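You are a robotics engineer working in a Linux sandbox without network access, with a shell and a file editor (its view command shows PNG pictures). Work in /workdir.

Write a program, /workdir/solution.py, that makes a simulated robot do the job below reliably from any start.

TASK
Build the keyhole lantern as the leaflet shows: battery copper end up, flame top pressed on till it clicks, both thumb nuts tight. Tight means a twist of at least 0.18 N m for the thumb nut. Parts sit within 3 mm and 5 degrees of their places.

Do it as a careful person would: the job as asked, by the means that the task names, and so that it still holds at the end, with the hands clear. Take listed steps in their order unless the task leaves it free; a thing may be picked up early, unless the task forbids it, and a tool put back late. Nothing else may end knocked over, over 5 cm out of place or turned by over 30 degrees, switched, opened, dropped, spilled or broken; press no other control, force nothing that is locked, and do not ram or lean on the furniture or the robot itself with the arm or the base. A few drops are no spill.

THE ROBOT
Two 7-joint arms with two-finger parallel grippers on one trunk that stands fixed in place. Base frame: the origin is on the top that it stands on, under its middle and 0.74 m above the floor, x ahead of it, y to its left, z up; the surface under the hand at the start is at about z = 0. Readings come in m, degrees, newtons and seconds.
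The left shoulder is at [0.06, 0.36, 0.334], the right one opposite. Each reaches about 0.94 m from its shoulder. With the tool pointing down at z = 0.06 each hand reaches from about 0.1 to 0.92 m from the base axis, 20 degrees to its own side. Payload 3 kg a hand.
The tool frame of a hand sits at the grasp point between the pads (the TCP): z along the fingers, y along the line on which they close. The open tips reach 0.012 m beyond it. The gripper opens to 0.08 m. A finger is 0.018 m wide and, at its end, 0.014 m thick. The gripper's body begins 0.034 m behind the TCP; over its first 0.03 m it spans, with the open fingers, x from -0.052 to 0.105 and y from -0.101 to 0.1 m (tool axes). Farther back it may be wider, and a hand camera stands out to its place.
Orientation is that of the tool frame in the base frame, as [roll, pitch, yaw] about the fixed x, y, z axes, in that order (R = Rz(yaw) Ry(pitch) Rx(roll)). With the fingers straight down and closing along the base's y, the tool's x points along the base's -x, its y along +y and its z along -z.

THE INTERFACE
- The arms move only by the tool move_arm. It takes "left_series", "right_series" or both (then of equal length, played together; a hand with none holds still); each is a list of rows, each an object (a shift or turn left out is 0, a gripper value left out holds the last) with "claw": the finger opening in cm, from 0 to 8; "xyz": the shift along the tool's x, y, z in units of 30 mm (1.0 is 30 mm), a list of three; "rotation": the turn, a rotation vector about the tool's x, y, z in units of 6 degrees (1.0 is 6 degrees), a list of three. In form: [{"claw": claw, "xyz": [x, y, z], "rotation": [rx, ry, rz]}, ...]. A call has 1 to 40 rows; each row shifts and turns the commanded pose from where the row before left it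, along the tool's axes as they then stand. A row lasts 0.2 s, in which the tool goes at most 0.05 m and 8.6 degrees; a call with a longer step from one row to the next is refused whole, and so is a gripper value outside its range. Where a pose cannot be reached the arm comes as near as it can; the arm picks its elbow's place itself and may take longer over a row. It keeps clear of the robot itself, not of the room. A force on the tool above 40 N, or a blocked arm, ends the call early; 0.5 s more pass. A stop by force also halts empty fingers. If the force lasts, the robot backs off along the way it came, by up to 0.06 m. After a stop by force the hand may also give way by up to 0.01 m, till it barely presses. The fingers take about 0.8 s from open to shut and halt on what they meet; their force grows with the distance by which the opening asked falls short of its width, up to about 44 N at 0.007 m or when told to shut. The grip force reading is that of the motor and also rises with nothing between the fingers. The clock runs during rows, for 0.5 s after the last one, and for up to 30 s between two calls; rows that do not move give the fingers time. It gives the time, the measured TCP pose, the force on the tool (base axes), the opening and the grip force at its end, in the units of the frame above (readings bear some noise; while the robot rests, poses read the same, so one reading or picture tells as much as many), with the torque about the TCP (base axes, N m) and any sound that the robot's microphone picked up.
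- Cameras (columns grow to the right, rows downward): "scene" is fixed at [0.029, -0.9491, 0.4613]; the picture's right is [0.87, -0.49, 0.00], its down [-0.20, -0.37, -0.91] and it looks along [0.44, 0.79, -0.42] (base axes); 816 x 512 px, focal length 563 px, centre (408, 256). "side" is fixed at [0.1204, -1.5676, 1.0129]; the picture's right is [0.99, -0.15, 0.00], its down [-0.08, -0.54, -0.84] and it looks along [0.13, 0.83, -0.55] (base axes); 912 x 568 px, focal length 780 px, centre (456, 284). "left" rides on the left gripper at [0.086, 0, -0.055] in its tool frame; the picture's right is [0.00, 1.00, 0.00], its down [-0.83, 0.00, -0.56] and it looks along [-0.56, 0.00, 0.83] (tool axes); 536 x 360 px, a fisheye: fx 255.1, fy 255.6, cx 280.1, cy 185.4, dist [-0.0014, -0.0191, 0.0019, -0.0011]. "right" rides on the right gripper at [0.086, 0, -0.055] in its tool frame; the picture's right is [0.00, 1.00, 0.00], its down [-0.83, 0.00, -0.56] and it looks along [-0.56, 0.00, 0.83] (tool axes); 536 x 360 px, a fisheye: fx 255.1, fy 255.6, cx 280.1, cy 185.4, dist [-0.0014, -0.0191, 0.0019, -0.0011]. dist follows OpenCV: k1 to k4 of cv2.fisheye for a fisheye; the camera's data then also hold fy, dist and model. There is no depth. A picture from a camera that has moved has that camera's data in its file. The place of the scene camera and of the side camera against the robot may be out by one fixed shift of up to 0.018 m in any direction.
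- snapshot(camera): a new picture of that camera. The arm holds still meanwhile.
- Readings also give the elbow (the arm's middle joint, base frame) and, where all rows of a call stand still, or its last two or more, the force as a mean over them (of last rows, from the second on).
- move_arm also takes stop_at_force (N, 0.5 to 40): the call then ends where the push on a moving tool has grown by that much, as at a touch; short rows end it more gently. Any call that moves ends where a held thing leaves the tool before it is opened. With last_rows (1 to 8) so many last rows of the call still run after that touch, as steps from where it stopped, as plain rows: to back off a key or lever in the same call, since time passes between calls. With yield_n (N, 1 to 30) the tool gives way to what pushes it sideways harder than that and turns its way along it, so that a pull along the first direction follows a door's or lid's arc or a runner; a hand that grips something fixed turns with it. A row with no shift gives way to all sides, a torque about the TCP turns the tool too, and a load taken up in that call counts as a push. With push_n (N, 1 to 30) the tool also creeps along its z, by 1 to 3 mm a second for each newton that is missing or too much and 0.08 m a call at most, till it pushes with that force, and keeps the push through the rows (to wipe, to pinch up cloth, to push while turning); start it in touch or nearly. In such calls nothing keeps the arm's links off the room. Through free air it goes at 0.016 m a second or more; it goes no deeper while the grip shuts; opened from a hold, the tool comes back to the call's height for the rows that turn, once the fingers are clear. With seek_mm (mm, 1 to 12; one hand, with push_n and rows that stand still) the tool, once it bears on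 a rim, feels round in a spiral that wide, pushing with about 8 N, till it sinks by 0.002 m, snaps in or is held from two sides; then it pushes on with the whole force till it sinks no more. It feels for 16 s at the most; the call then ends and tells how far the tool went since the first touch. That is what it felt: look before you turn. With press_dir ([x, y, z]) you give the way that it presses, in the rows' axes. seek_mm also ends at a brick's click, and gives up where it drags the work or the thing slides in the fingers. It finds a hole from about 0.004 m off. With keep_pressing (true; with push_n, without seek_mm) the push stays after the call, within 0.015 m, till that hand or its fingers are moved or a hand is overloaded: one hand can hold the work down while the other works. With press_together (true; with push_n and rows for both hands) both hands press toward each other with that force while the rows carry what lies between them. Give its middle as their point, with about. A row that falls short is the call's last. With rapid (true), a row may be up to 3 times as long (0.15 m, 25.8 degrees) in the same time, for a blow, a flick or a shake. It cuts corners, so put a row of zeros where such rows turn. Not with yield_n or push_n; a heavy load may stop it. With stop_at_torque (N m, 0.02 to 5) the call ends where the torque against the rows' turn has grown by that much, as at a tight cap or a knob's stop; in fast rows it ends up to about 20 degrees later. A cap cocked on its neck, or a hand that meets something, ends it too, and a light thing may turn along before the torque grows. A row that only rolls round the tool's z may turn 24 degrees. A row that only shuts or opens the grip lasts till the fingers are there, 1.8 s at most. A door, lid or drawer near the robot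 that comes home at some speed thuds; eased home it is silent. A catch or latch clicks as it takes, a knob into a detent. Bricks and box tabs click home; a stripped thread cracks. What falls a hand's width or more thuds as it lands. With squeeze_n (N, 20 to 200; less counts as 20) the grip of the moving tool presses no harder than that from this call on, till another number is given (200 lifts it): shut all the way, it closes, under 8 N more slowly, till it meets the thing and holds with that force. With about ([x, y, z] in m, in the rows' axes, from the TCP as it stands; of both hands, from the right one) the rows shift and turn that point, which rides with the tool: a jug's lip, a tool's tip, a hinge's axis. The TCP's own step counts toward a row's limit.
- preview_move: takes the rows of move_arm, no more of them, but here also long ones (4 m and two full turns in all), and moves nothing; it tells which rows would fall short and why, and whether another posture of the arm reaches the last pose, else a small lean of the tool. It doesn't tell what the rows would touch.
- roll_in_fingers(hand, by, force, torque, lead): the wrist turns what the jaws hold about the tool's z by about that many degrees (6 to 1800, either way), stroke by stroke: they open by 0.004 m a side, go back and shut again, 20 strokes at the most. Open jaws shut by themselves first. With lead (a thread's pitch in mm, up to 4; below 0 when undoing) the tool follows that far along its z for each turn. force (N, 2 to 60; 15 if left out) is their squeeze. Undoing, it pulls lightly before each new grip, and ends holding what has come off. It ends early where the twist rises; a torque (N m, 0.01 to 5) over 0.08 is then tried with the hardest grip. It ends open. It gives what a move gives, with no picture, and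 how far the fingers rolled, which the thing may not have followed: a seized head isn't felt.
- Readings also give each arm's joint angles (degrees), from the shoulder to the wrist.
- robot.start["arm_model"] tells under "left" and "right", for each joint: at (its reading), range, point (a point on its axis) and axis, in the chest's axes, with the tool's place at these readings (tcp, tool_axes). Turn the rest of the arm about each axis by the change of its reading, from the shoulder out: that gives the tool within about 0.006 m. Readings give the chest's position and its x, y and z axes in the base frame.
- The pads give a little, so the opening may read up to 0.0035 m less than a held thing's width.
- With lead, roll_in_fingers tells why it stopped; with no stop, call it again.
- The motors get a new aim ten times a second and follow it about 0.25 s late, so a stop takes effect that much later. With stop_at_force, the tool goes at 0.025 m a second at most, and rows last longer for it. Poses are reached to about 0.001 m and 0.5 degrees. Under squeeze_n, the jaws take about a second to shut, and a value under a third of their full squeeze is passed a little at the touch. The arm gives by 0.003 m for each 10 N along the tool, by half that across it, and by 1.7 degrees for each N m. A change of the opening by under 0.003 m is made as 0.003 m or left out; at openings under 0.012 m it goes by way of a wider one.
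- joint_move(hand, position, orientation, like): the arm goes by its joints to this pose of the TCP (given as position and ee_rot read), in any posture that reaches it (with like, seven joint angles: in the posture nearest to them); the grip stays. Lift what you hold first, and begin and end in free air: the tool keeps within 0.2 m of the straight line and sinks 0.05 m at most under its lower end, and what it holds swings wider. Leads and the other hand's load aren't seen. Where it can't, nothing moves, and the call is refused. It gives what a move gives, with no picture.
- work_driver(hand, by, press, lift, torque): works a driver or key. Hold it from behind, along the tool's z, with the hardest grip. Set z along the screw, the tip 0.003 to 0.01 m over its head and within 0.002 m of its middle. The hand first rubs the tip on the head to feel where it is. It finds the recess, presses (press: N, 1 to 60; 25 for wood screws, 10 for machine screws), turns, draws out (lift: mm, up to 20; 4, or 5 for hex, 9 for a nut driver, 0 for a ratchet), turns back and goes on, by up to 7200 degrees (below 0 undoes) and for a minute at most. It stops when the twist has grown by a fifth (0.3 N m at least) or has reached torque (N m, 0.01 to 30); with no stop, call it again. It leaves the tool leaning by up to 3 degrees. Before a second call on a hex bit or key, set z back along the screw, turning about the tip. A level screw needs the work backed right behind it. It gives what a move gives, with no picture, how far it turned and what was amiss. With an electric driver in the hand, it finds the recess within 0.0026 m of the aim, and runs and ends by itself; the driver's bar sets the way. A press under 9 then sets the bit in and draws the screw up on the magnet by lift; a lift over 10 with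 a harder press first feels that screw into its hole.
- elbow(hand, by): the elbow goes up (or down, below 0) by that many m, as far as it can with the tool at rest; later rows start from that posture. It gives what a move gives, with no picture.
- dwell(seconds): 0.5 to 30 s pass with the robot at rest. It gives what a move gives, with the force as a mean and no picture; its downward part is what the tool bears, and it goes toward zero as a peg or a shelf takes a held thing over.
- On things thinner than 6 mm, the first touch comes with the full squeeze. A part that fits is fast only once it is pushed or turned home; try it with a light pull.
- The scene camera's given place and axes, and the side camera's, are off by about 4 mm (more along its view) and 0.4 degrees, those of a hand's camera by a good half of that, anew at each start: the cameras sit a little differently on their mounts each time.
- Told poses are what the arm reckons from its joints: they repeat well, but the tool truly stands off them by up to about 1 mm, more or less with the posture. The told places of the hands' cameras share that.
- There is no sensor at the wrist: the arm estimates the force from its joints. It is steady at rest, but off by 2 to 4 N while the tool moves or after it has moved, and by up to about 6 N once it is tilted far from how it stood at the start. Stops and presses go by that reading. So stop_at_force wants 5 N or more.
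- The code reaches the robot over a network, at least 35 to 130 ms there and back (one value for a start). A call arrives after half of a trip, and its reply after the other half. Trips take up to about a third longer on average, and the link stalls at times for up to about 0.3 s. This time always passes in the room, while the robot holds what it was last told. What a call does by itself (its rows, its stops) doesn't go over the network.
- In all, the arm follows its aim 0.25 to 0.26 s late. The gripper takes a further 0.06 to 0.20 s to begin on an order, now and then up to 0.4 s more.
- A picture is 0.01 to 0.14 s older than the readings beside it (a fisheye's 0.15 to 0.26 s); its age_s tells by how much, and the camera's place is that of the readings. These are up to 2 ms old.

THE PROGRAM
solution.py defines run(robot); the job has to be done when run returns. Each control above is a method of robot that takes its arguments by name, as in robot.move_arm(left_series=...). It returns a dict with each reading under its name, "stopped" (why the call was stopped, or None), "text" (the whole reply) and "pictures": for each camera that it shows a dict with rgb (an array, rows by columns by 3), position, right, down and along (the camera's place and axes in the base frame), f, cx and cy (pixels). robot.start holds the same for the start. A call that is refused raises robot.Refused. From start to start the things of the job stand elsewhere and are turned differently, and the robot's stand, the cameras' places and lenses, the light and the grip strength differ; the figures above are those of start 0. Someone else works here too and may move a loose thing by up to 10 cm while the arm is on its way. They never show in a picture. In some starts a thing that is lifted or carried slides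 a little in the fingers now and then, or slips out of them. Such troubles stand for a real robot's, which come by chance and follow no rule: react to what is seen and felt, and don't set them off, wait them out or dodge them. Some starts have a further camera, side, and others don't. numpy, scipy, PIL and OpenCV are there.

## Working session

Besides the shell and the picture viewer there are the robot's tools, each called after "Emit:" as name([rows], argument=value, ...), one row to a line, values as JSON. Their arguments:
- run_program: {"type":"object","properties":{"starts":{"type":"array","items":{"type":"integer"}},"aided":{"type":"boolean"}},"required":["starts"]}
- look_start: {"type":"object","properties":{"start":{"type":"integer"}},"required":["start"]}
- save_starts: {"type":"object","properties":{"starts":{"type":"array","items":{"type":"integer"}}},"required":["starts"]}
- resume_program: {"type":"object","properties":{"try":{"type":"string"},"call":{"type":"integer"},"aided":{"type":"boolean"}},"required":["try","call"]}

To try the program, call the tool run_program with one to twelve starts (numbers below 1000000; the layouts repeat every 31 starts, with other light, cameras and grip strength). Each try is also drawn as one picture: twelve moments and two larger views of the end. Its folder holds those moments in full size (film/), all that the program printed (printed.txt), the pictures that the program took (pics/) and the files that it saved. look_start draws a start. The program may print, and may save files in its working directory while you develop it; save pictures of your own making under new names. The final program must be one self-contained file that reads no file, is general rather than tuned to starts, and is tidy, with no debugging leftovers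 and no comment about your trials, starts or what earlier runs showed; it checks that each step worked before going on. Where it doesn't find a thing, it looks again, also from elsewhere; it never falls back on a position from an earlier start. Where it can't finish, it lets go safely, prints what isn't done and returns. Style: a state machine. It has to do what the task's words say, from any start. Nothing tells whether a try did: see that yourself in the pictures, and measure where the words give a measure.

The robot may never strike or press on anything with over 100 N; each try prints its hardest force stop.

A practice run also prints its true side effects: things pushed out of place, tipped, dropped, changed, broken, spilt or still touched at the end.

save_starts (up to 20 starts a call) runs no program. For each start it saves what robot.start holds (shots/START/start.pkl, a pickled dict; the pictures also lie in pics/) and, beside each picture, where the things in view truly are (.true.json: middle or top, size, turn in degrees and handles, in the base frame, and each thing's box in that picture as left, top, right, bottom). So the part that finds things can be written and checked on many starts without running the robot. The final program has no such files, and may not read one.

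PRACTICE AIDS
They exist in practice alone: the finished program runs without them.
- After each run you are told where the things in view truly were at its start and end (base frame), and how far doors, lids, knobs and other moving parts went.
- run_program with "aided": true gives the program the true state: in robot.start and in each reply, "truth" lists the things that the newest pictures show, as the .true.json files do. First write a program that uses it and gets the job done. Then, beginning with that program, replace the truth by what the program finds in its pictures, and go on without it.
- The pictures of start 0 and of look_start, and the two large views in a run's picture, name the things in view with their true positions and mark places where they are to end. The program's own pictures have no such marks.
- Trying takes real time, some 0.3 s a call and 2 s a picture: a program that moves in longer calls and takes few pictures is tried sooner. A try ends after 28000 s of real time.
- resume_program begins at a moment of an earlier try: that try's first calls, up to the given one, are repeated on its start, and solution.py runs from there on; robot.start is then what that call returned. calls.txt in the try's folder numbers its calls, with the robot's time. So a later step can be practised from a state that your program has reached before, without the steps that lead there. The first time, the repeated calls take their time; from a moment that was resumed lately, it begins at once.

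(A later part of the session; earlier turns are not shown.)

Emit:
run_program(starts=[6,2,14,3,16,18,19,20,21,22,23])

```text
start 6: the program ran to its end; ended at 1261 s after 613 calls; force stops 0; side effects: none; picture: runs/038_start6/film.png
truly, at the start (base frame, m): grooved post middle [0.392, 0.371, 0.084], turned -95.0 degrees; lantern panel middle [0.357, 0.234, 0.072], turned -95.0 degrees; grooved post middle [0.471, 0.364, 0.084], turned -95.0 degrees; lantern panel middle [0.398, 0.231, 0.072], turned -95.0 degrees; grooved post middle [0.386, 0.311, 0.084], turned -95.0 degrees; lantern panel middle [0.44, 0.227, 0.072], turned -95.0 degrees; grooved post middle [0.466, 0.304, 0.084], turned -95.0 degrees; lantern panel middle [0.482, 0.223, 0.072], turned -95.0 degrees; candle dish middle [0.161, 0.069, 0.008], turned 37.0 degrees; candle body middle [0.147, -0.244, 0.021], turned 149.0 degrees; battery middle [0.336, -0.227, 0.025], turned 105.0 degrees; amber tube middle [0.135, -0.02, 0.049], turned -90.0 degrees; lantern roof middle [0.462, -0.413, 0.015], turned 37.0 degrees; lantern handle middle [0.452, -0.042, 0.027], turned 96.0 degrees; flame top middle [0.208, -0.203, 0.02], turned -1.0 degrees; thumb nut middle [0.293, -0.333, 0.009], turned -82.0 degrees
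truly, at the end (base frame, m): grooved post middle [0.392, 0.371, 0.084], turned -95.0 degrees; lantern panel middle [0.357, 0.234, 0.072], turned -95.0 degrees; grooved post middle [0.471, 0.364, 0.084], turned -95.0 degrees; lantern panel middle [0.398, 0.231, 0.072], turned -95.0 degrees; grooved post middle [0.386, 0.311, 0.084], turned -95.0 degrees; lantern panel middle [0.44, 0.227, 0.072], turned -95.0 degrees; grooved post middle [0.466, 0.304, 0.084], turned -95.0 degrees; lantern panel middle [0.482, 0.223, 0.072], turned -95.0 degrees; candle dish middle [0.161, 0.069, 0.008], turned 37.0 degrees; candle body middle [0.147, -0.244, 0.021], turned 149.0 degrees; battery middle [0.336, -0.227, 0.025], turned 105.0 degrees; amber tube middle [0.135, -0.02, 0.049], turned -90.0 degrees; lantern roof middle [0.462, -0.413, 0.015], turned 37.0 degrees; lantern handle middle [0.452, -0.042, 0.027], turned 96.0 degrees; flame top middle [0.2, -0.203, 0.02], turned 3.0 degrees; thumb nut middle [0.245, -0.361, 0.009], turned -37.0 degrees
grasp: DROPPED ON PURPOSE
grasp: DROPPED ON PURPOSE
settle: the thumb nut is not where it was
choose: no way found to bring the thumb nut 2
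choose: no way found to bring the thumb nut 2
choose: no way found to bring the thumb nut 2
choose: no way found to bring the thumb nut 2
choose: no way found to bring the thumb nut 2
choose: no way found to bring the thumb nut 2
choose: no way found to bring the thumb nut 2
Not done: thumb nut 1, thumb nut 2

start 2: the program ran to its end; ended at 1612 s after 837 calls; force stops 0; side effects: none; picture: runs/038_start2/film.png
truly, at the start (base frame, m): grooved post middle [0.32, 0.472, 0.084], turned -77.0 degrees; lantern panel middle [0.328, 0.331, 0.072], turned -77.0 degrees; grooved post middle [0.398, 0.489, 0.084], turned -77.0 degrees; lantern panel middle [0.369, 0.34, 0.072], turned -77.0 degrees; grooved post middle [0.333, 0.413, 0.084], turned -77.0 degrees; lantern panel middle [0.41, 0.35, 0.072], turned -77.0 degrees; grooved post middle [0.411, 0.431, 0.084], turned -77.0 degrees; lantern panel middle [0.451, 0.359, 0.072], turned -77.0 degrees; candle dish middle [0.185, 0.107, 0.008], turned -82.0 degrees; candle body middle [0.404, -0.269, 0.021], turned 47.0 degrees; battery middle [0.222, -0.124, 0.025], turned 168.0 degrees; amber tube middle [0.111, -0.143, 0.049], turned -103.0 degrees; lantern roof middle [0.439, -0.083, 0.015], turned -68.0 degrees; lantern handle middle [0.406, 0.134, 0.027], turned -87.0 degrees; flame top middle [0.501, -0.267, 0.02], turned 172.0 degrees; thumb nut middle [0.207, -0.036, 0.009], turned 1.0 degrees
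truly, at the end (base frame, m): grooved post middle [0.32, 0.472, 0.084], turned -77.0 degrees; lantern panel middle [0.328, 0.331, 0.072], turned -77.0 degrees; grooved post middle [0.398, 0.489, 0.084], turned -77.0 degrees; lantern panel middle [0.369, 0.34, 0.072], turned -77.0 degrees; grooved post middle [0.333, 0.413, 0.084], turned -77.0 degrees; lantern panel middle [0.41, 0.35, 0.072], turned -77.0 degrees; grooved post middle [0.411, 0.431, 0.084], turned -77.0 degrees; lantern panel middle [0.451, 0.359, 0.072], turned -77.0 degrees; candle dish middle [0.185, 0.107, 0.008], turned -82.0 degrees; candle body middle [0.54, 0.58, 0.021], turned -177.0 degrees; battery middle [0.222, -0.124, 0.025], turned 168.0 degrees; amber tube middle [0.111, -0.143, 0.049], turned -103.0 degrees; lantern roof middle [0.439, -0.083, 0.015], turned -68.0 degrees; lantern handle middle [0.406, 0.134, 0.027], turned -87.0 degrees; flame top middle [0.501, -0.267, 0.02], turned 172.0 degrees; thumb nut middle [0.287, 0.222, 0.18], turned -127.0 degrees
grasp: DROPPED ON PURPOSE
grasp: DROPPED ON PURPOSE
grasp: DROPPED ON PURPOSE
settle: the thumb nut is not where it was
The lantern is built.

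start 14: the program ran to its end; ended at 210 s after 147 calls; force stops 0; side effects: none; picture: runs/038_start14/film.png
truly, at the start (base frame, m): grooved post middle [0.31, 0.334, 0.084], turned -81.0 degrees; lantern panel middle [0.31, 0.193, 0.072], turned -81.0 degrees; grooved post middle [0.389, 0.347, 0.084], turned -81.0 degrees; lantern panel middle [0.352, 0.2, 0.072], turned -81.0 degrees; grooved post middle [0.32, 0.275, 0.084], turned -81.0 degrees; lantern panel middle [0.393, 0.207, 0.072], turned -81.0 degrees; grooved post middle [0.399, 0.288, 0.084], turned -81.0 degrees; lantern panel middle [0.435, 0.213, 0.072], turned -81.0 degrees; candle dish middle [0.14, 0.031, 0.008], turned 113.0 degrees; candle body middle [0.347, -0.267, 0.021], turned 153.0 degrees; battery middle [0.2, -0.346, 0.025], turned -47.0 degrees; amber tube middle [0.288, -0.396, 0.049], turned 57.0 degrees; lantern roof middle [0.468, -0.188, 0.015], turned -82.0 degrees; lantern handle middle [0.441, 0.02, 0.027], turned -95.0 degrees; flame top middle [0.425, -0.344, 0.02], turned 133.0 degrees; thumb nut middle [0.371, -0.361, 0.009], turned 175.0 degrees
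truly, at the end (base frame, m): grooved post middle [0.31, 0.334, 0.084], turned -81.0 degrees; lantern panel middle [0.31, 0.193, 0.072], turned -81.0 degrees; grooved post middle [0.389, 0.347, 0.084], turned -81.0 degrees; lantern panel middle [0.352, 0.2, 0.072], turned -81.0 degrees; grooved post middle [0.32, 0.275, 0.084], turned -81.0 degrees; lantern panel middle [0.393, 0.207, 0.072], turned -81.0 degrees; grooved post middle [0.399, 0.288, 0.084], turned -81.0 degrees; lantern panel middle [0.435, 0.213, 0.072], turned -81.0 degrees; candle dish middle [0.14, 0.031, 0.008], turned 113.0 degrees; candle body middle [0.347, -0.267, 0.021], turned 153.0 degrees; battery middle [0.2, -0.346, 0.025], turned -47.0 degrees; amber tube middle [0.288, -0.396, 0.049], turned 57.0 degrees; lantern roof middle [0.468, -0.188, 0.015], turned -82.0 degrees; lantern handle middle [0.441, 0.02, 0.027], turned -95.0 degrees; flame top middle [0.441, -0.424, 0.02], turned 117.0 degrees; thumb nut middle [0.424, -0.385, 0.009], turned -54.0 degrees
grasp: DROPPED ON PURPOSE
grasp: DROPPED ON PURPOSE
recover: move_arm was refused: 8.01 is not a number from 0 to 8
recover: move_arm was refused: 8.01 is not a number from 0 to 8
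recover: move_arm was refused: 8.01 is not a number from 0 to 8
recover: move_arm was refused: 8.01 is not a number from 0 to 8
recover: move_arm was refused: 8.01 is not a number from 0 to 8
recover: move_arm was refused: 8.01 is not a number from 0 to 8
recover: move_arm was refused: 8.01 is not a number from 0 to 8
recover: move_arm was refused: 8.01 is not a number from 0 to 8
recover: move_arm was refused: 8.01 is not a number from 0 to 8
recover: move_arm was refused: 8.01 is not a number from 0 to 8
recover: move_arm was refused: 8.01 is not a number from 0 to 8
recover: move_arm was refused: 8.01 is not a number from 0 to 8
recover: move_arm was refused: 8.01 is not a number from 0 to 8
recover: move_arm was refused: 8.01 is not a number from 0 to 8
recover: move_arm was refused: 8.01 is not a number from 0 to 8
recover: move_arm was refused: 8.01 is not a number from 0 to 8
recover: move_arm was refused: 8.01 is not a number from 0 to 8
recover: move_arm was refused: 8.01 is not a number from 0 to 8
recover: move_arm was refused: 8.01 is not a number from 0 to 8
recover: move_arm was refused: 8.01 is not a number from 0 to 8
recover: move_arm was refused: 8.01 is not a number from 0 to 8
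recover: move_arm was refused: 8.01 is not a number from 0 to 8
recover: move_arm was refused: 8.01 is not a number from 0 to 8
recover: move_arm was refused: 8.01 is not a number from 0 to 8
recover: move_arm was refused: 8.01 is not a number from 0 to 8
recover: move_arm was refused: 8.01 is not a number from 0 to 8
recover: move_arm was refused: 8.01 is not a number from 0 to 8
recover: move_arm was refused: 8.01 is not a number from 0 to 8
recover: move_arm was refused: 8.01 is not a number from 0 to 8
recover: move_arm was refused: 8.01 is not a number from 0 to 8
recover: move_arm was refused: 8.01 is not a number from 0 to 8
recover: move_arm was refused: 8.01 is not a number from 0 to 8
recover: move_arm was refused: 8.01 is not a number from 0 to 8
recover: move_arm was refused: 8.01 is not a number from 0 to 8
recover: move_arm was refused: 8.01 is not a number from 0 to 8
recover: move_arm was refused: 8.01 is not a number from 0 to 8
Not done: thumb nut 1, thumb nut 2

start 3: the program ran to its end; ended at 1267 s after 720 calls; force stops 0; side effects: none; picture: runs/038_start3/film.png
truly, at the start (base frame, m): grooved post middle [0.502, 0.475, 0.084], turned -109.0 degrees; lantern panel middle [0.434, 0.351, 0.072], turned -109.0 degrees; grooved post middle [0.577, 0.449, 0.084], turned -109.0 degrees; lantern panel middle [0.474, 0.338, 0.072], turned -109.0 degrees; grooved post middle [0.482, 0.418, 0.084], turned -109.0 degrees; lantern panel middle [0.513, 0.324, 0.072], turned -109.0 degrees; grooved post middle [0.557, 0.392, 0.084], turned -109.0 degrees; lantern panel middle [0.553, 0.31, 0.072], turned -109.0 degrees; candle dish middle [0.198, -0.032, 0.008], turned -20.0 degrees; candle body middle [0.082, -0.153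, 0.021], turned -150.0 degrees; battery middle [0.245, -0.214, 0.025], turned -159.0 degrees; amber tube middle [0.123, -0.245, 0.049], turned 26.0 degrees; lantern roof middle [0.377, -0.102, 0.015], turned -114.0 degrees; lantern handle middle [0.252, 0.179, 0.027], turned 76.0 degrees; flame top middle [0.472, 0.042, 0.02], turned 64.0 degrees; thumb nut middle [0.164, 0.094, 0.009], turned -153.0 degrees
truly, at the end (base frame, m): grooved post middle [0.502, 0.475, 0.084], turned -109.0 degrees; lantern panel middle [0.434, 0.351, 0.072], turned -109.0 degrees; grooved post middle [0.577, 0.449, 0.084], turned -109.0 degrees; lantern panel middle [0.474, 0.338, 0.072], turned -109.0 degrees; grooved post middle [0.482, 0.418, 0.084], turned -109.0 degrees; lantern panel middle [0.513, 0.324, 0.072], turned -109.0 degrees; grooved post middle [0.557, 0.392, 0.084], turned -109.0 degrees; lantern panel middle [0.553, 0.31, 0.072], turned -109.0 degrees; candle dish middle [0.341, 0.135, 0.026], turned 95.0 degrees; candle body middle [0.341, 0.134, 0.043], turned 93.0 degrees; battery middle [0.564, -0.263, 0.007], turned -14.0 degrees; amber tube middle [0.441, -0.361, 0.049], turned 30.0 degrees; lantern roof middle [0.377, -0.102, 0.015], turned -114.0 degrees; lantern handle middle [0.252, 0.179, 0.027], turned 76.0 degrees; flame top middle [0.472, 0.042, 0.02], turned 64.0 degrees; thumb nut middle [0.164, 0.094, 0.009], turned -153.0 degrees
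grasp: DROPPED ON PURPOSE
grasp: DROPPED ON PURPOSE
grasp: DROPPED ON PURPOSE
grasp: DROPPED ON PURPOSE
settle: the battery is not where it was
choose: no way found to bring the battery
choose: no way found to bring the battery
choose: no way found to bring the battery
choose: no way found to bring the battery
choose: no way found to bring the battery
choose: no way found to bring the battery
Not done: battery, flame top, amber tube

start 16: the program ran to its end; ended at 113 s after 99 calls; force stops 0; side effects: none; picture: runs/038_start16/film.png
truly, at the start (base frame, m): grooved post middle [0.446, 0.397, 0.084], turned -104.0 degrees; lantern panel middle [0.391, 0.267, 0.072], turned -104.0 degrees; grooved post middle [0.524, 0.378, 0.084], turned -104.0 degrees; lantern panel middle [0.432, 0.257, 0.072], turned -104.0 degrees; grooved post middle [0.432, 0.339, 0.084], turned -104.0 degrees; lantern panel middle [0.472, 0.247, 0.072], turned -104.0 degrees; grooved post middle [0.51, 0.32, 0.084], turned -104.0 degrees; lantern panel middle [0.513, 0.237, 0.072], turned -104.0 degrees; candle dish middle [0.19, 0.055, 0.008], turned 147.0 degrees; candle body middle [0.337, -0.277, 0.021], turned 41.0 degrees; battery middle [0.137, -0.006, 0.025], turned 126.0 degrees; amber tube middle [0.246, -0.107, 0.049], turned 153.0 degrees; lantern roof middle [0.406, -0.146, 0.015], turned -101.0 degrees; lantern handle middle [0.454, 0.056, 0.027], turned 94.0 degrees; flame top middle [0.471, -0.298, 0.02], turned 73.0 degrees; thumb nut middle [0.272, -0.22, 0.009], turned 77.0 degrees
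truly, at the end (base frame, m): grooved post middle [0.446, 0.397, 0.084], turned -104.0 degrees; lantern panel middle [0.391, 0.267, 0.072], turned -104.0 degrees; grooved post middle [0.524, 0.378, 0.084], turned -104.0 degrees; lantern panel middle [0.432, 0.257, 0.072], turned -104.0 degrees; grooved post middle [0.432, 0.339, 0.084], turned -104.0 degrees; lantern panel middle [0.472, 0.247, 0.072], turned -104.0 degrees; grooved post middle [0.51, 0.32, 0.084], turned -104.0 degrees; lantern panel middle [0.513, 0.237, 0.072], turned -104.0 degrees; candle dish middle [0.19, 0.055, 0.008], turned 147.0 degrees; candle body middle [0.337, -0.277, 0.021], turned 41.0 degrees; battery middle [0.137, -0.006, 0.025], turned 126.0 degrees; amber tube middle [0.246, -0.107, 0.049], turned 153.0 degrees; lantern roof middle [0.406, -0.146, 0.015], turned -101.0 degrees; lantern handle middle [0.454, 0.056, 0.027], turned 94.0 degrees; flame top middle [0.471, -0.298, 0.02], turned 73.0 degrees; thumb nut middle [0.272, -0.22, 0.009], turned 77.0 degrees
PURPOSE
recover: move_arm was refused: 8.01 is not a number from 0 to 8
recover: move_arm was refused: 8.01 is not a number from 0 to 8
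recover: move_arm was refused: 8.01 is not a number from 0 to 8
recover: move_arm was refused: 8.01 is not a number from 0 to 8
recover: move_arm was refused: 8.01 is not a number from 0 to 8
recover: move_arm was refused: 8.01 is not a number from 0 to 8
recover: move_arm was refused: 8.01 is not a number from 0 to 8
recover: move_arm was refused: 8.01 is not a number from 0 to 8
recover: move_arm was refused: 8.01 is not a number from 0 to 8
recover: move_arm was refused: 8.01 is not a number from 0 to 8
recover: move_arm was refused: 8.01 is not a number from 0 to 8
recover: move_arm was refused: 8.01 is not a number from 0 to 8
recover: move_arm was refused: 8.01 is not a number from 0 to 8
recover: move_arm was refused: 8.01 is not a number from 0 to 8
recover: move_arm was refused: 8.01 is not a number from 0 to 8
recover: move_arm was refused: 8.01 is not a number from 0 to 8
recover: move_arm was refused: 8.01 is not a number from 0 to 8
recover: move_arm was refused: 8.01 is not a number from 0 to 8
recover: move_arm was refused: 8.01 is not a number from 0 to 8
recover: move_arm was refused: 8.01 is not a number from 0 to 8
recover: move_arm was refused: 8.01 is not a number from 0 to 8
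recover: move_arm was refused: 8.01 is not a number from 0 to 8
recover: move_arm was refused: 8.01 is not a number from 0 to 8
recover: move_arm was refused: 8.01 is not a number from 0 to 8
recover: move_arm was refused: 8.01 is not a number from 0 to 8
recover: move_arm was refused: 8.01 is not a number from 0 to 8
recover: move_arm was refused: 8.01 is not a number from 0 to 8
recover: move_arm was refused: 8.01 is not a number from 0 to 8
recover: move_arm was refused: 8.01 is not a number from 0 to 8
recover: move_arm was refused: 8.01 is not a number from 0 to 8
recover: move_arm was refused: 8.01 is not a number from 0 to 8
recover: move_arm was refused: 8.01 is not a number from 0 to 8
recover: move_arm was refused: 8.01 is not a number from 0 to 8
recover: move_arm was refused: 8.01 is not a number from 0 to 8
recover: move_arm was refused: 8.01 is not a number from 0 to 8
recover: move_arm was refused: 8.01 is not a number from 0 to 8
recover: move_arm was refused: 8.01 is not a number from 0 to 8
recover: move_arm was refused: 8.01 is not a number from 0 to 8
Not done: dish, candle body, battery, flame top, amber tube

start 18: the program ran to its end; ended at 1250 s after 689 calls; force stops 0; side effects: none; picture: runs/038_start18/film.png
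truly, at the start (base frame, m): grooved post middle [0.275, 0.279, 0.084], turned -77.0 degrees; lantern panel middle [0.284, 0.139, 0.072], turned -77.0 degrees; grooved post middle [0.353, 0.297, 0.084], turned -77.0 degrees; lantern panel middle [0.325, 0.148, 0.072], turned -77.0 degrees; grooved post middle [0.288, 0.221, 0.084], turned -77.0 degrees; lantern panel middle [0.366, 0.158, 0.072], turned -77.0 degrees; grooved post middle [0.366, 0.239, 0.084], turned -77.0 degrees; lantern panel middle [0.406, 0.167, 0.072], turned -77.0 degrees; candle dish middle [0.324, -0.428, 0.008], turned 0.0 degrees; candle body middle [0.368, -0.521, 0.021], turned 16.0 degrees; battery middle [0.262, -0.257, 0.025], turned -85.0 degrees; amber tube middle [0.576, -0.358, 0.049], turned -109.0 degrees; lantern roof middle [0.398, -0.272, 0.015], turned -173.0 degrees; lantern handle middle [0.385, -0.041, 0.027], turned -74.0 degrees; flame top middle [0.139, -0.482, 0.02], turned 91.0 degrees; thumb nut middle [0.105, -0.2, 0.009], turned 105.0 degrees
truly, at the end (base frame, m): grooved post middle [0.275, 0.279, 0.084], turned -77.0 degrees; lantern panel middle [0.284, 0.139, 0.072], turned -77.0 degrees; grooved post middle [0.353, 0.297, 0.084], turned -77.0 degrees; lantern panel middle [0.325, 0.148, 0.072], turned -77.0 degrees; grooved post middle [0.288, 0.221, 0.084], turned -77.0 degrees; lantern panel middle [0.366, 0.158, 0.072], turned -77.0 degrees; grooved post middle [0.366, 0.239, 0.084], turned -77.0 degrees; lantern panel middle [0.406, 0.167, 0.072], turned -77.0 degrees; candle dish middle [0.272, -0.075, 0.026], turned -38.0 degrees; candle body middle [0.272, -0.076, 0.043], turned 134.0 degrees; battery middle [0.306, -0.201, 0.007], turned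 -66.0 degrees; amber tube middle [0.576, -0.358, 0.049], turned -109.0 degrees; lantern roof middle [0.561, -0.58, 0.015], turned -180.0 degrees; lantern handle middle [0.385, -0.041, 0.027], turned -74.0 degrees; flame top middle [0.139, -0.482, 0.02], turned 91.0 degrees; thumb nut middle [0.105, -0.2, 0.009], turned 105.0 degrees
grasp: DROPPED ON PURPOSE
grasp: DROPPED ON PURPOSE
grasp: DROPPED ON PURPOSE
choose: no way found to bring the battery
choose: no way found to bring the battery
choose: no way found to bring the battery
grasp: the hand met something on its way to the battery
choose: no way found to bring the battery
choose: no way found to bring the battery
choose: no way found to bring the battery
choose: no way found to bring the battery
choose: no way found to bring the battery
choose: no way found to bring the battery
Not done: battery, flame top, amber tube

start 19: the program ran to its end; ended at 1110 s after 597 calls; force stops 0; side effects: none; picture: runs/038_start19/film.png
truly, at the start (base frame, m): grooved post middle [0.467, 0.515, 0.084], turned -104.0 degrees; lantern panel middle [0.412, 0.385, 0.072], turned -104.0 degrees; grooved post middle [0.544, 0.496, 0.084], turned -104.0 degrees; lantern panel middle [0.453, 0.375, 0.072], turned -104.0 degrees; grooved post middle [0.453, 0.456, 0.084], turned -104.0 degrees; lantern panel middle [0.493, 0.365, 0.072], turned -104.0 degrees; grooved post middle [0.53, 0.438, 0.084], turned -104.0 degrees; lantern panel middle [0.534, 0.355, 0.072], turned -104.0 degrees; candle dish middle [0.304, 0.004, 0.008], turned 65.0 degrees; candle body middle [0.256, -0.137, 0.021], turned -62.0 degrees; battery middle [0.283, -0.22, 0.025], turned -12.0 degrees; amber tube middle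 [0.244, -0.286, 0.049], turned -172.0 degrees; lantern roof middle [0.421, -0.064, 0.015], turned -101.0 degrees; lantern handle middle [0.498, 0.15, 0.027], turned -106.0 degrees; flame top middle [0.171, -0.212, 0.02], turned 51.0 degrees; thumb nut middle [0.213, 0.067, 0.009], turned 76.0 degrees
truly, at the end (base frame, m): grooved post middle [0.388, 0.216, 0.08], turned 169.0 degrees; lantern panel middle [0.412, 0.385, 0.072], turned -103.0 degrees; grooved post middle [0.295, 0.233, 0.08], turned -101.0 degrees; lantern panel middle [0.453, 0.375, 0.072], turned -103.0 degrees; grooved post middle [0.37, 0.123, 0.08], turned 79.0 degrees; lantern panel middle [0.493, 0.365, 0.072], turned -103.0 degrees; grooved post middle [0.539, 0.453, 0.088], turned -103.0 degrees; lantern panel middle [0.534, 0.355, 0.072], turned -103.0 degrees; candle dish middle [0.304, 0.004, 0.008], turned 65.0 degrees; candle body middle [0.256, -0.137, 0.021], turned -62.0 degrees; battery middle [0.283, -0.22, 0.025], turned -12.0 degrees; amber tube middle [0.244, -0.286, 0.049], turned -172.0 degrees; lantern roof middle [0.421, -0.064, 0.015], turned -101.0 degrees; lantern handle middle [0.54, -0.36, 0.027], turned 0.0 degrees; flame top middle [0.171, -0.212, 0.02], turned 51.0 degrees; thumb nut middle [0.213, 0.067, 0.009], turned 76.0 degrees
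grasp: DROPPED ON PURPOSE
grasp: DROPPED ON PURPOSE
grasp: DROPPED ON PURPOSE
grasp: the hand met something on its way to the post
choose: no way found to bring the post 4
choose: no way found to bring the post 4
choose: no way found to bring the post 4
choose: no way found to bring the post 4
choose: no way found to bring the post 4
choose: no way found to bring the post 4
choose: no way found to bring the post 4
Not done: post 4

start 20: the program ran to its end; ended at 1012 s after 645 calls; force stops 0; side effects: none; picture: runs/038_start20/film.png
truly, at the start (base frame, m): grooved post middle [0.282, 0.37, 0.084], turned -77.0 degrees; lantern panel middle [0.29, 0.23, 0.072], turned -77.0 degrees; grooved post middle [0.36, 0.388, 0.084], turned -77.0 degrees; lantern panel middle [0.331, 0.239, 0.072], turned -77.0 degrees; grooved post middle [0.295, 0.312, 0.084], turned -77.0 degrees; lantern panel middle [0.372, 0.248, 0.072], turned -77.0 degrees; grooved post middle [0.373, 0.33, 0.084], turned -77.0 degrees; lantern panel middle [0.413, 0.258, 0.072], turned -77.0 degrees; candle dish middle [0.072, -0.09, 0.008], turned -46.0 degrees; candle body middle [0.301, -0.417, 0.021], turned 67.0 degrees; battery middle [0.305, -0.281, 0.025], turned -76.0 degrees; amber tube middle [0.158, -0.248, 0.049], turned -46.0 degrees; lantern roof middle [0.579, -0.374, 0.015], turned 117.0 degrees; lantern handle middle [0.41, 0.022, 0.027], turned 97.0 degrees; flame top middle [0.332, -0.165, 0.02], turned -45.0 degrees; thumb nut middle [0.414, -0.183, 0.009], turned 44.0 degrees
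truly, at the end (base frame, m): grooved post middle [0.259, -0.08, 0.08], turned 10.0 degrees; lantern panel middle [0.247, 0.135, 0.034], turned 2.0 degrees; grooved post middle [0.351, -0.064, 0.08], turned 100.0 degrees; lantern panel middle [0.343, -0.018, 0.086], turned -80.0 degrees; grooved post middle [0.243, 0.012, 0.08], turned -80.0 degrees; lantern panel middle [0.29, 0.02, 0.086], turned 10.0 degrees; grooved post middle [0.335, 0.029, 0.08], turned -170.0 degrees; lantern panel middle [0.4, 0.317, 0.065], turned -71.0 degrees; candle dish middle [0.072, -0.09, 0.008], turned -46.0 degrees; candle body middle [0.301, -0.417, 0.021], turned 67.0 degrees; battery middle [0.305, -0.281, 0.025], turned -76.0 degrees; amber tube middle [0.158, -0.248, 0.049], turned -46.0 degrees; lantern roof middle [0.579, -0.374, 0.015], turned 117.0 degrees; lantern handle middle [0.42, -0.538, 0.027], turned 0.0 degrees; flame top middle [0.332, -0.165, 0.02], turned -45.0 degrees; thumb nut middle [0.414, -0.183, 0.009], turned 44.0 degrees
grasp: DROPPED ON PURPOSE
grasp: DROPPED ON PURPOSE
grasp: DROPPED ON PURPOSE
choose: no way found to bring the panel 3
choose: no way found to bring the panel 3
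choose: no way found to bring the panel 3
choose: no way found to bring the panel 3
choose: no way found to bring the panel 3
choose: no way found to bring the panel 3
choose: no way found to bring the panel 3
Not done: panel 3, panel 4

start 21: the program ran to its end; ended at 1921 s after 1220 calls; force stops 0; side effects: none; picture: runs/038_start21/film.png
truly, at the start (base frame, m): grooved post middle [0.369, 0.437, 0.084], turned -94.0 degrees; lantern panel middle [0.336, 0.301, 0.072], turned -94.0 degrees; grooved post middle [0.449, 0.431, 0.084], turned -94.0 degrees; lantern panel middle [0.377, 0.297, 0.072], turned -94.0 degrees; grooved post middle [0.365, 0.378, 0.084], turned -94.0 degrees; lantern panel middle [0.419, 0.294, 0.072], turned -94.0 degrees; grooved post middle [0.444, 0.371, 0.084], turned -94.0 degrees; lantern panel middle [0.461, 0.291, 0.072], turned -94.0 degrees; candle dish middle [0.068, 0.125, 0.008], turned 170.0 degrees; candle body middle [0.124, 0.022, 0.021], turned -111.0 degrees; battery middle [0.118, -0.14, 0.025], turned 114.0 degrees; amber tube middle [0.229, -0.115, 0.049], turned -67.0 degrees; lantern roof middle [0.401, -0.135, 0.015], turned -94.0 degrees; lantern handle middle [0.422, 0.076, 0.027], turned 107.0 degrees; flame top middle [0.398, -0.286, 0.02], turned -36.0 degrees; thumb nut middle [0.344, -0.36, 0.009], turned -76.0 degrees
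truly, at the end (base frame, m): grooved post middle [0.237, 0.058, 0.08], turned -2.0 degrees; lantern panel middle [0.239, 0.106, 0.086], turned -92.0 degrees; grooved post middle [0.334, 0.149, 0.08], turned 178.0 degrees; lantern panel middle [0.332, 0.102, 0.086], turned -91.0 degrees; grooved post middle [0.24, 0.152, 0.08], turned -92.0 degrees; lantern panel middle [0.287, 0.151, 0.086], turned -2.0 degrees; grooved post middle [0.331, 0.055, 0.08], turned 88.0 degrees; lantern panel middle [0.285, 0.056, 0.086], turned -2.0 degrees; candle dish middle [0.286, 0.104, 0.026], turned -131.0 degrees; candle body middle [0.286, 0.105, 0.043], turned -98.0 degrees; battery middle [0.286, 0.105, 0.051], turned 67.0 degrees; amber tube middle [0.286, 0.105, 0.077], turned 105.0 degrees; lantern roof middle [0.286, 0.103, 0.166], turned -92.0 degrees; lantern handle middle [0.285, 0.103, 0.191], turned -92.0 degrees; flame top middle [0.286, 0.105, 0.084], turned -128.0 degrees; thumb nut middle [0.283, 0.026, 0.18], turned -168.0 degrees
approach: the flame top is not where it was
grasp: stopped in row 6 (left hand): the held thing left the tool; the commanded pose is now the measured one
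grasp: DROPPED ON PURPOSE
grasp: DROPPED ON PURPOSE
grasp: stopped in row 4 (right hand): the held thing left the tool; the commanded pose is now the measured one
grasp: stopped in row 4 (left hand): the held thing left the tool; the commanded pose is now the measured one
grasp: DROPPED ON PURPOSE
The lantern is built.

start 22: the program ran to its end; ended at 1654 s after 461 calls; force stops 0; side effects: none; picture: runs/038_start22/film.png
truly, at the start (base frame, m): grooved post middle [0.364, 0.568, 0.084], turned -87.0 degrees; lantern panel middle [0.349, 0.428, 0.072], turned -87.0 degrees; grooved post middle [0.443, 0.573, 0.084], turned -87.0 degrees; lantern panel middle [0.391, 0.43, 0.072], turned -87.0 degrees; grooved post middle [0.367, 0.508, 0.084], turned -87.0 degrees; lantern panel middle [0.433, 0.433, 0.072], turned -87.0 degrees; grooved post middle [0.447, 0.513, 0.084], turned -87.0 degrees; lantern panel middle [0.474, 0.435, 0.072], turned -87.0 degrees; candle dish middle [0.215, 0.061, 0.008], turned 61.0 degrees; candle body middle [0.113, -0.195, 0.021], turned 73.0 degrees; battery middle [0.073, 0.077, 0.025], turned 71.0 degrees; amber tube middle [0.431, 0.06, 0.049], turned 36.0 degrees; lantern roof middle [0.39, -0.142, 0.015], turned 60.0 degrees; lantern handle middle [0.409, 0.238, 0.027], turned 86.0 degrees; flame top middle [0.131, -0.091, 0.02], turned 106.0 degrees; thumb nut middle [0.291, 0.025, 0.009], turned -154.0 degrees
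truly, at the end (base frame, m): grooved post middle [0.364, 0.568, 0.084], turned -87.0 degrees; lantern panel middle [0.349, 0.428, 0.072], turned -87.0 degrees; grooved post middle [0.443, 0.573, 0.084], turned -87.0 degrees; lantern panel middle [0.391, 0.43, 0.072], turned -87.0 degrees; grooved post middle [0.367, 0.508, 0.084], turned -87.0 degrees; lantern panel middle [0.433, 0.433, 0.072], turned -87.0 degrees; grooved post middle [0.447, 0.513, 0.084], turned -87.0 degrees; lantern panel middle [0.474, 0.435, 0.072], turned -87.0 degrees; candle dish middle [0.309, 0.217, 0.026], turned 105.0 degrees; candle body middle [0.094, -0.242, 0.021], turned -140.0 degrees; battery middle [0.073, 0.077, 0.025], turned 71.0 degrees; amber tube middle [0.431, 0.06, 0.049], turned 36.0 degrees; lantern roof middle [0.39, -0.142, 0.015], turned 60.0 degrees; lantern handle middle [0.409, 0.238, 0.027], turned 86.0 degrees; flame top middle [0.131, -0.091, 0.02], turned 106.0 degrees; thumb nut middle [0.291, 0.025, 0.009], turned -154.0 degrees
grasp: DROPPED ON PURPOSE
grasp: DROPPED ON PURPOSE
choose: no way found to bring the candle body
choose: no way found to bring the candle body
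choose: no way found to bring the candle body
Not done: candle body, battery, flame top, amber tube

start 23: the program ran to its end; ended at 1207 s after 636 calls; force stops 0; side effects: none; picture: runs/038_start23/film.png
truly, at the start (base frame, m): grooved post middle [0.407, 0.308, 0.084], turned -90.0 degrees; lantern panel middle [0.385, 0.169, 0.072], turned -90.0 degrees; grooved post middle [0.487, 0.308, 0.084], turned -90.0 degrees; lantern panel middle [0.427, 0.169, 0.072], turned -90.0 degrees; grooved post middle [0.407, 0.248, 0.084], turned -90.0 degrees; lantern panel middle [0.469, 0.169, 0.072], turned -90.0 degrees; grooved post middle [0.487, 0.248, 0.084], turned -90.0 degrees; lantern panel middle [0.511, 0.169, 0.072], turned -90.0 degrees; candle dish middle [0.132, -0.06, 0.008], turned -179.0 degrees; candle body middle [0.327, -0.362, 0.021], turned 133.0 degrees; battery middle [0.272, -0.219, 0.025], turned -38.0 degrees; amber tube middle [0.275, -0.471, 0.049], turned -146.0 degrees; lantern roof middle [0.453, -0.241, 0.015], turned -94.0 degrees; lantern handle middle [0.475, -0.007, 0.027], turned -120.0 degrees; flame top middle [0.209, -0.155, 0.02], turned -173.0 degrees; thumb nut middle [0.349, -0.273, 0.009], turned 177.0 degrees
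truly, at the end (base frame, m): grooved post middle [0.407, 0.308, 0.084], turned -90.0 degrees; lantern panel middle [0.385, 0.169, 0.072], turned -90.0 degrees; grooved post middle [0.487, 0.308, 0.084], turned -90.0 degrees; lantern panel middle [0.427, 0.169, 0.072], turned -90.0 degrees; grooved post middle [0.407, 0.248, 0.084], turned -90.0 degrees; lantern panel middle [0.469, 0.169, 0.072], turned -90.0 degrees; grooved post middle [0.487, 0.248, 0.084], turned -90.0 degrees; lantern panel middle [0.511, 0.169, 0.072], turned -90.0 degrees; candle dish middle [0.132, -0.06, 0.008], turned -179.0 degrees; candle body middle [0.327, -0.362, 0.021], turned 133.0 degrees; battery middle [0.257, -0.174, 0.007], turned 21.0 degrees; amber tube middle [0.461, -0.54, 0.049], turned 139.0 degrees; lantern roof middle [0.453, -0.24, 0.015], turned -93.0 degrees; lantern handle middle [0.475, -0.007, 0.027], turned -120.0 degrees; flame top middle [0.209, -0.155, 0.02], turned -173.0 degrees; thumb nut middle [0.356, -0.123, 0.013], turned 71.0 degrees
grasp: DROPPED ON PURPOSE
grasp: DROPPED ON PURPOSE
approach: the thumb nut is not where it was
grasp: DROPPED ON PURPOSE
choose: no way found to bring the thumb nut 2
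choose: no way found to bring the thumb nut 2
choose: no way found to bring the thumb nut 2
choose: no way found to bring the thumb nut 2
choose: no way found to bring the thumb nut 2
choose: no way found to bring the thumb nut 2
choose: no way found to bring the thumb nut 2
Not done: thumb nut 1, thumb nut 2
```

```bash
cd /workdir && wc -l src/*.py && ls dev runs | head -150
```

```text
# NOTES (dev)
Leaflet: 1 base(fixed by cleats, 2 rods) 2 dish 3 body 4 battery 5 flame top 6 tube 7 posts x4 8 panels x4 9 roof 10 handle 11 nuts x2
shots/N = saved starts 0..30 (truth capped to 16 things; base not listed). start 17: battery lies on its side. Wooden block with hole + red tray are spare things.
dev/mont.py out cols scale files... ; dev/truth.py things(s)
Rough dims (mm): base 190x140x18, sockets ~19 sq at +-47.5, recess D61, rods at +-78.5 top z 177; posts grooves 9x5 on local +x,+y; roof holes D8 at +-78.5, knob 44x44
Hand cam told mount: (0.0856,0,-0.0545) in tool, tilt 34.25deg; true mount off ~2mm. dev/cam0.py = Cam(path), plane(), tri()
Right arm can't point straight down within ~0.25 of its shoulder at low z (elbow limit 174).
Motion: commanded pose persists across calls (rows accumulate); stick-slip ~1mm/0.3deg. preview_move text: "every row is in reach" or "... would fall short". Pads flat.
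Hand (tool frame): pad z +12..-7, x+-9, y w/2..w/2+14.5; finger root z -24..-34 y to w/2+26; body z -34..-112 x+-20..30 y+-102; box x -52..-30 z -47..-83 y+-15; camera x74..112 z-50..-85; link7 r45 z<-110, pilot along y to 90; link6 lowest 156 above TCP; link5 on +axis6 side
Stand at origin: r50 z0-50, plate x -120..85 y+-28 z 95..120, pole slants to -x.
Code: src/*.py concatenated by build.sh into solution.py
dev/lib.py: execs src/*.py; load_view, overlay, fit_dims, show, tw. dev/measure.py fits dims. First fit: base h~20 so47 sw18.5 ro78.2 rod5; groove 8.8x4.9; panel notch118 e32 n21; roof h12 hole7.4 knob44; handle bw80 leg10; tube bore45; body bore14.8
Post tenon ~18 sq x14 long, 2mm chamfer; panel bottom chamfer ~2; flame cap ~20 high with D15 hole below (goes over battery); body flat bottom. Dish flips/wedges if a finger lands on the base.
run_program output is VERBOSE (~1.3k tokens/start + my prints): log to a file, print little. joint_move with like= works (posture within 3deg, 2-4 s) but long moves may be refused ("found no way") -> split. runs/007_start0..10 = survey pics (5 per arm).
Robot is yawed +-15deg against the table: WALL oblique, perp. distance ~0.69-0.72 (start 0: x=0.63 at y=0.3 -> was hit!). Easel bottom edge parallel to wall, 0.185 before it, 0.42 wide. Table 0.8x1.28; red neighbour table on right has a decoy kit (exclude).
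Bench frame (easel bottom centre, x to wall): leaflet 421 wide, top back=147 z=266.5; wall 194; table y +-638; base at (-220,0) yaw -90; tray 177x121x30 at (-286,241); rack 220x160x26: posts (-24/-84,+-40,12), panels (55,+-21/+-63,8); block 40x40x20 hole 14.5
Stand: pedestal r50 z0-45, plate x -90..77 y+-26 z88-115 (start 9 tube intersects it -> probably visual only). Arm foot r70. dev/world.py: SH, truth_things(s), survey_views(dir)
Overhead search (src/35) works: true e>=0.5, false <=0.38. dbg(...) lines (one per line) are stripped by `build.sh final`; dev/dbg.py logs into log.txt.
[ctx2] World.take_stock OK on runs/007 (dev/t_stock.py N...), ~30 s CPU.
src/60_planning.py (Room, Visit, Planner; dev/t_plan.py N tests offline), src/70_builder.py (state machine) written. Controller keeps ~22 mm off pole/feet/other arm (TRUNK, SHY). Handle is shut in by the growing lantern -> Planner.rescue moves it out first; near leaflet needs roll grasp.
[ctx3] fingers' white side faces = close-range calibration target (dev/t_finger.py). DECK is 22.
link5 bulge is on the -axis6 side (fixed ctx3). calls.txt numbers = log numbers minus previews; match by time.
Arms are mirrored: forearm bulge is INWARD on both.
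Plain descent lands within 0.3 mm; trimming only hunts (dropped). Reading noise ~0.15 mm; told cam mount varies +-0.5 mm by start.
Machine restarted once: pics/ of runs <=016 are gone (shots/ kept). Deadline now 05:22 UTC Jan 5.
SLIP seen (run 017 start 6): post slid 4.7 mm down during carry. dev/edit.py: sub(), between(). dev/looks.py: load_looks(run), crop, refit.
   280 src/10_geometry.py
   164 src/20_shapes.py
   126 src/25_kit.py
   280 src/30_vision.py
    86 src/35_search.py
   226 src/38_world.py
   223 src/40_arms.py
   319 src/60_planning.py
   489 src/70_builder.py
  2193 total
dev:
base_lib.py
cam0.py
dbg.py
edit.py
lib.py
log.sh
looks.py
measure.py
mk.py
mont.py
odd.py
old_shapes.py
pics.py
plansum.py
resume.py
st.py
t_dims.py
t_finger.py
t_held.py
t_plan.py
t_plan2.py
t_settle.py
t_stock.py
truth.py
world.py
x_fall.py
x_inspect.py
x_lean.py
x_nuts.py
x_prev.py
x_stick.py
x_survey.py
x_trim.py

runs:
003_start0
004_start0
005_start0
006_start16
006_start27
007_start0
007_start1
007_start10
007_start2
007_start3
007_start4
007_start5
007_start6
007_start7
007_start8
007_start9
008_start3
009_start3
010_start3
011_start3
012_start6
013_start3
014_start3
015_start6
016_start6
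017_start6
018_start6
019_start6
020_start6
021_start6
022_start6
023_start6
024_start6
025_start4
026_start4
027_start4
028_start4
029_start3
029_start7
030_start3
031_start3
031_start7
032_start7
033_start3
033_start7
034_start3
034_start6
035_start3
035_start34
035_start6
036_start0
036_start1
036_start11
036_start12
036_start17
036_start5
036_start6
036_start9
037_start1
037_start10
037_start12
037_start13
037_start14
037_start15
037_start16
037_start17
037_start2
037_start4
037_start6
037_start8
038_start14
038_start16
038_start18
038_start19
038_start2
038_start20
038_start21
038_start22
038_start23
038_start3
038_start6
```

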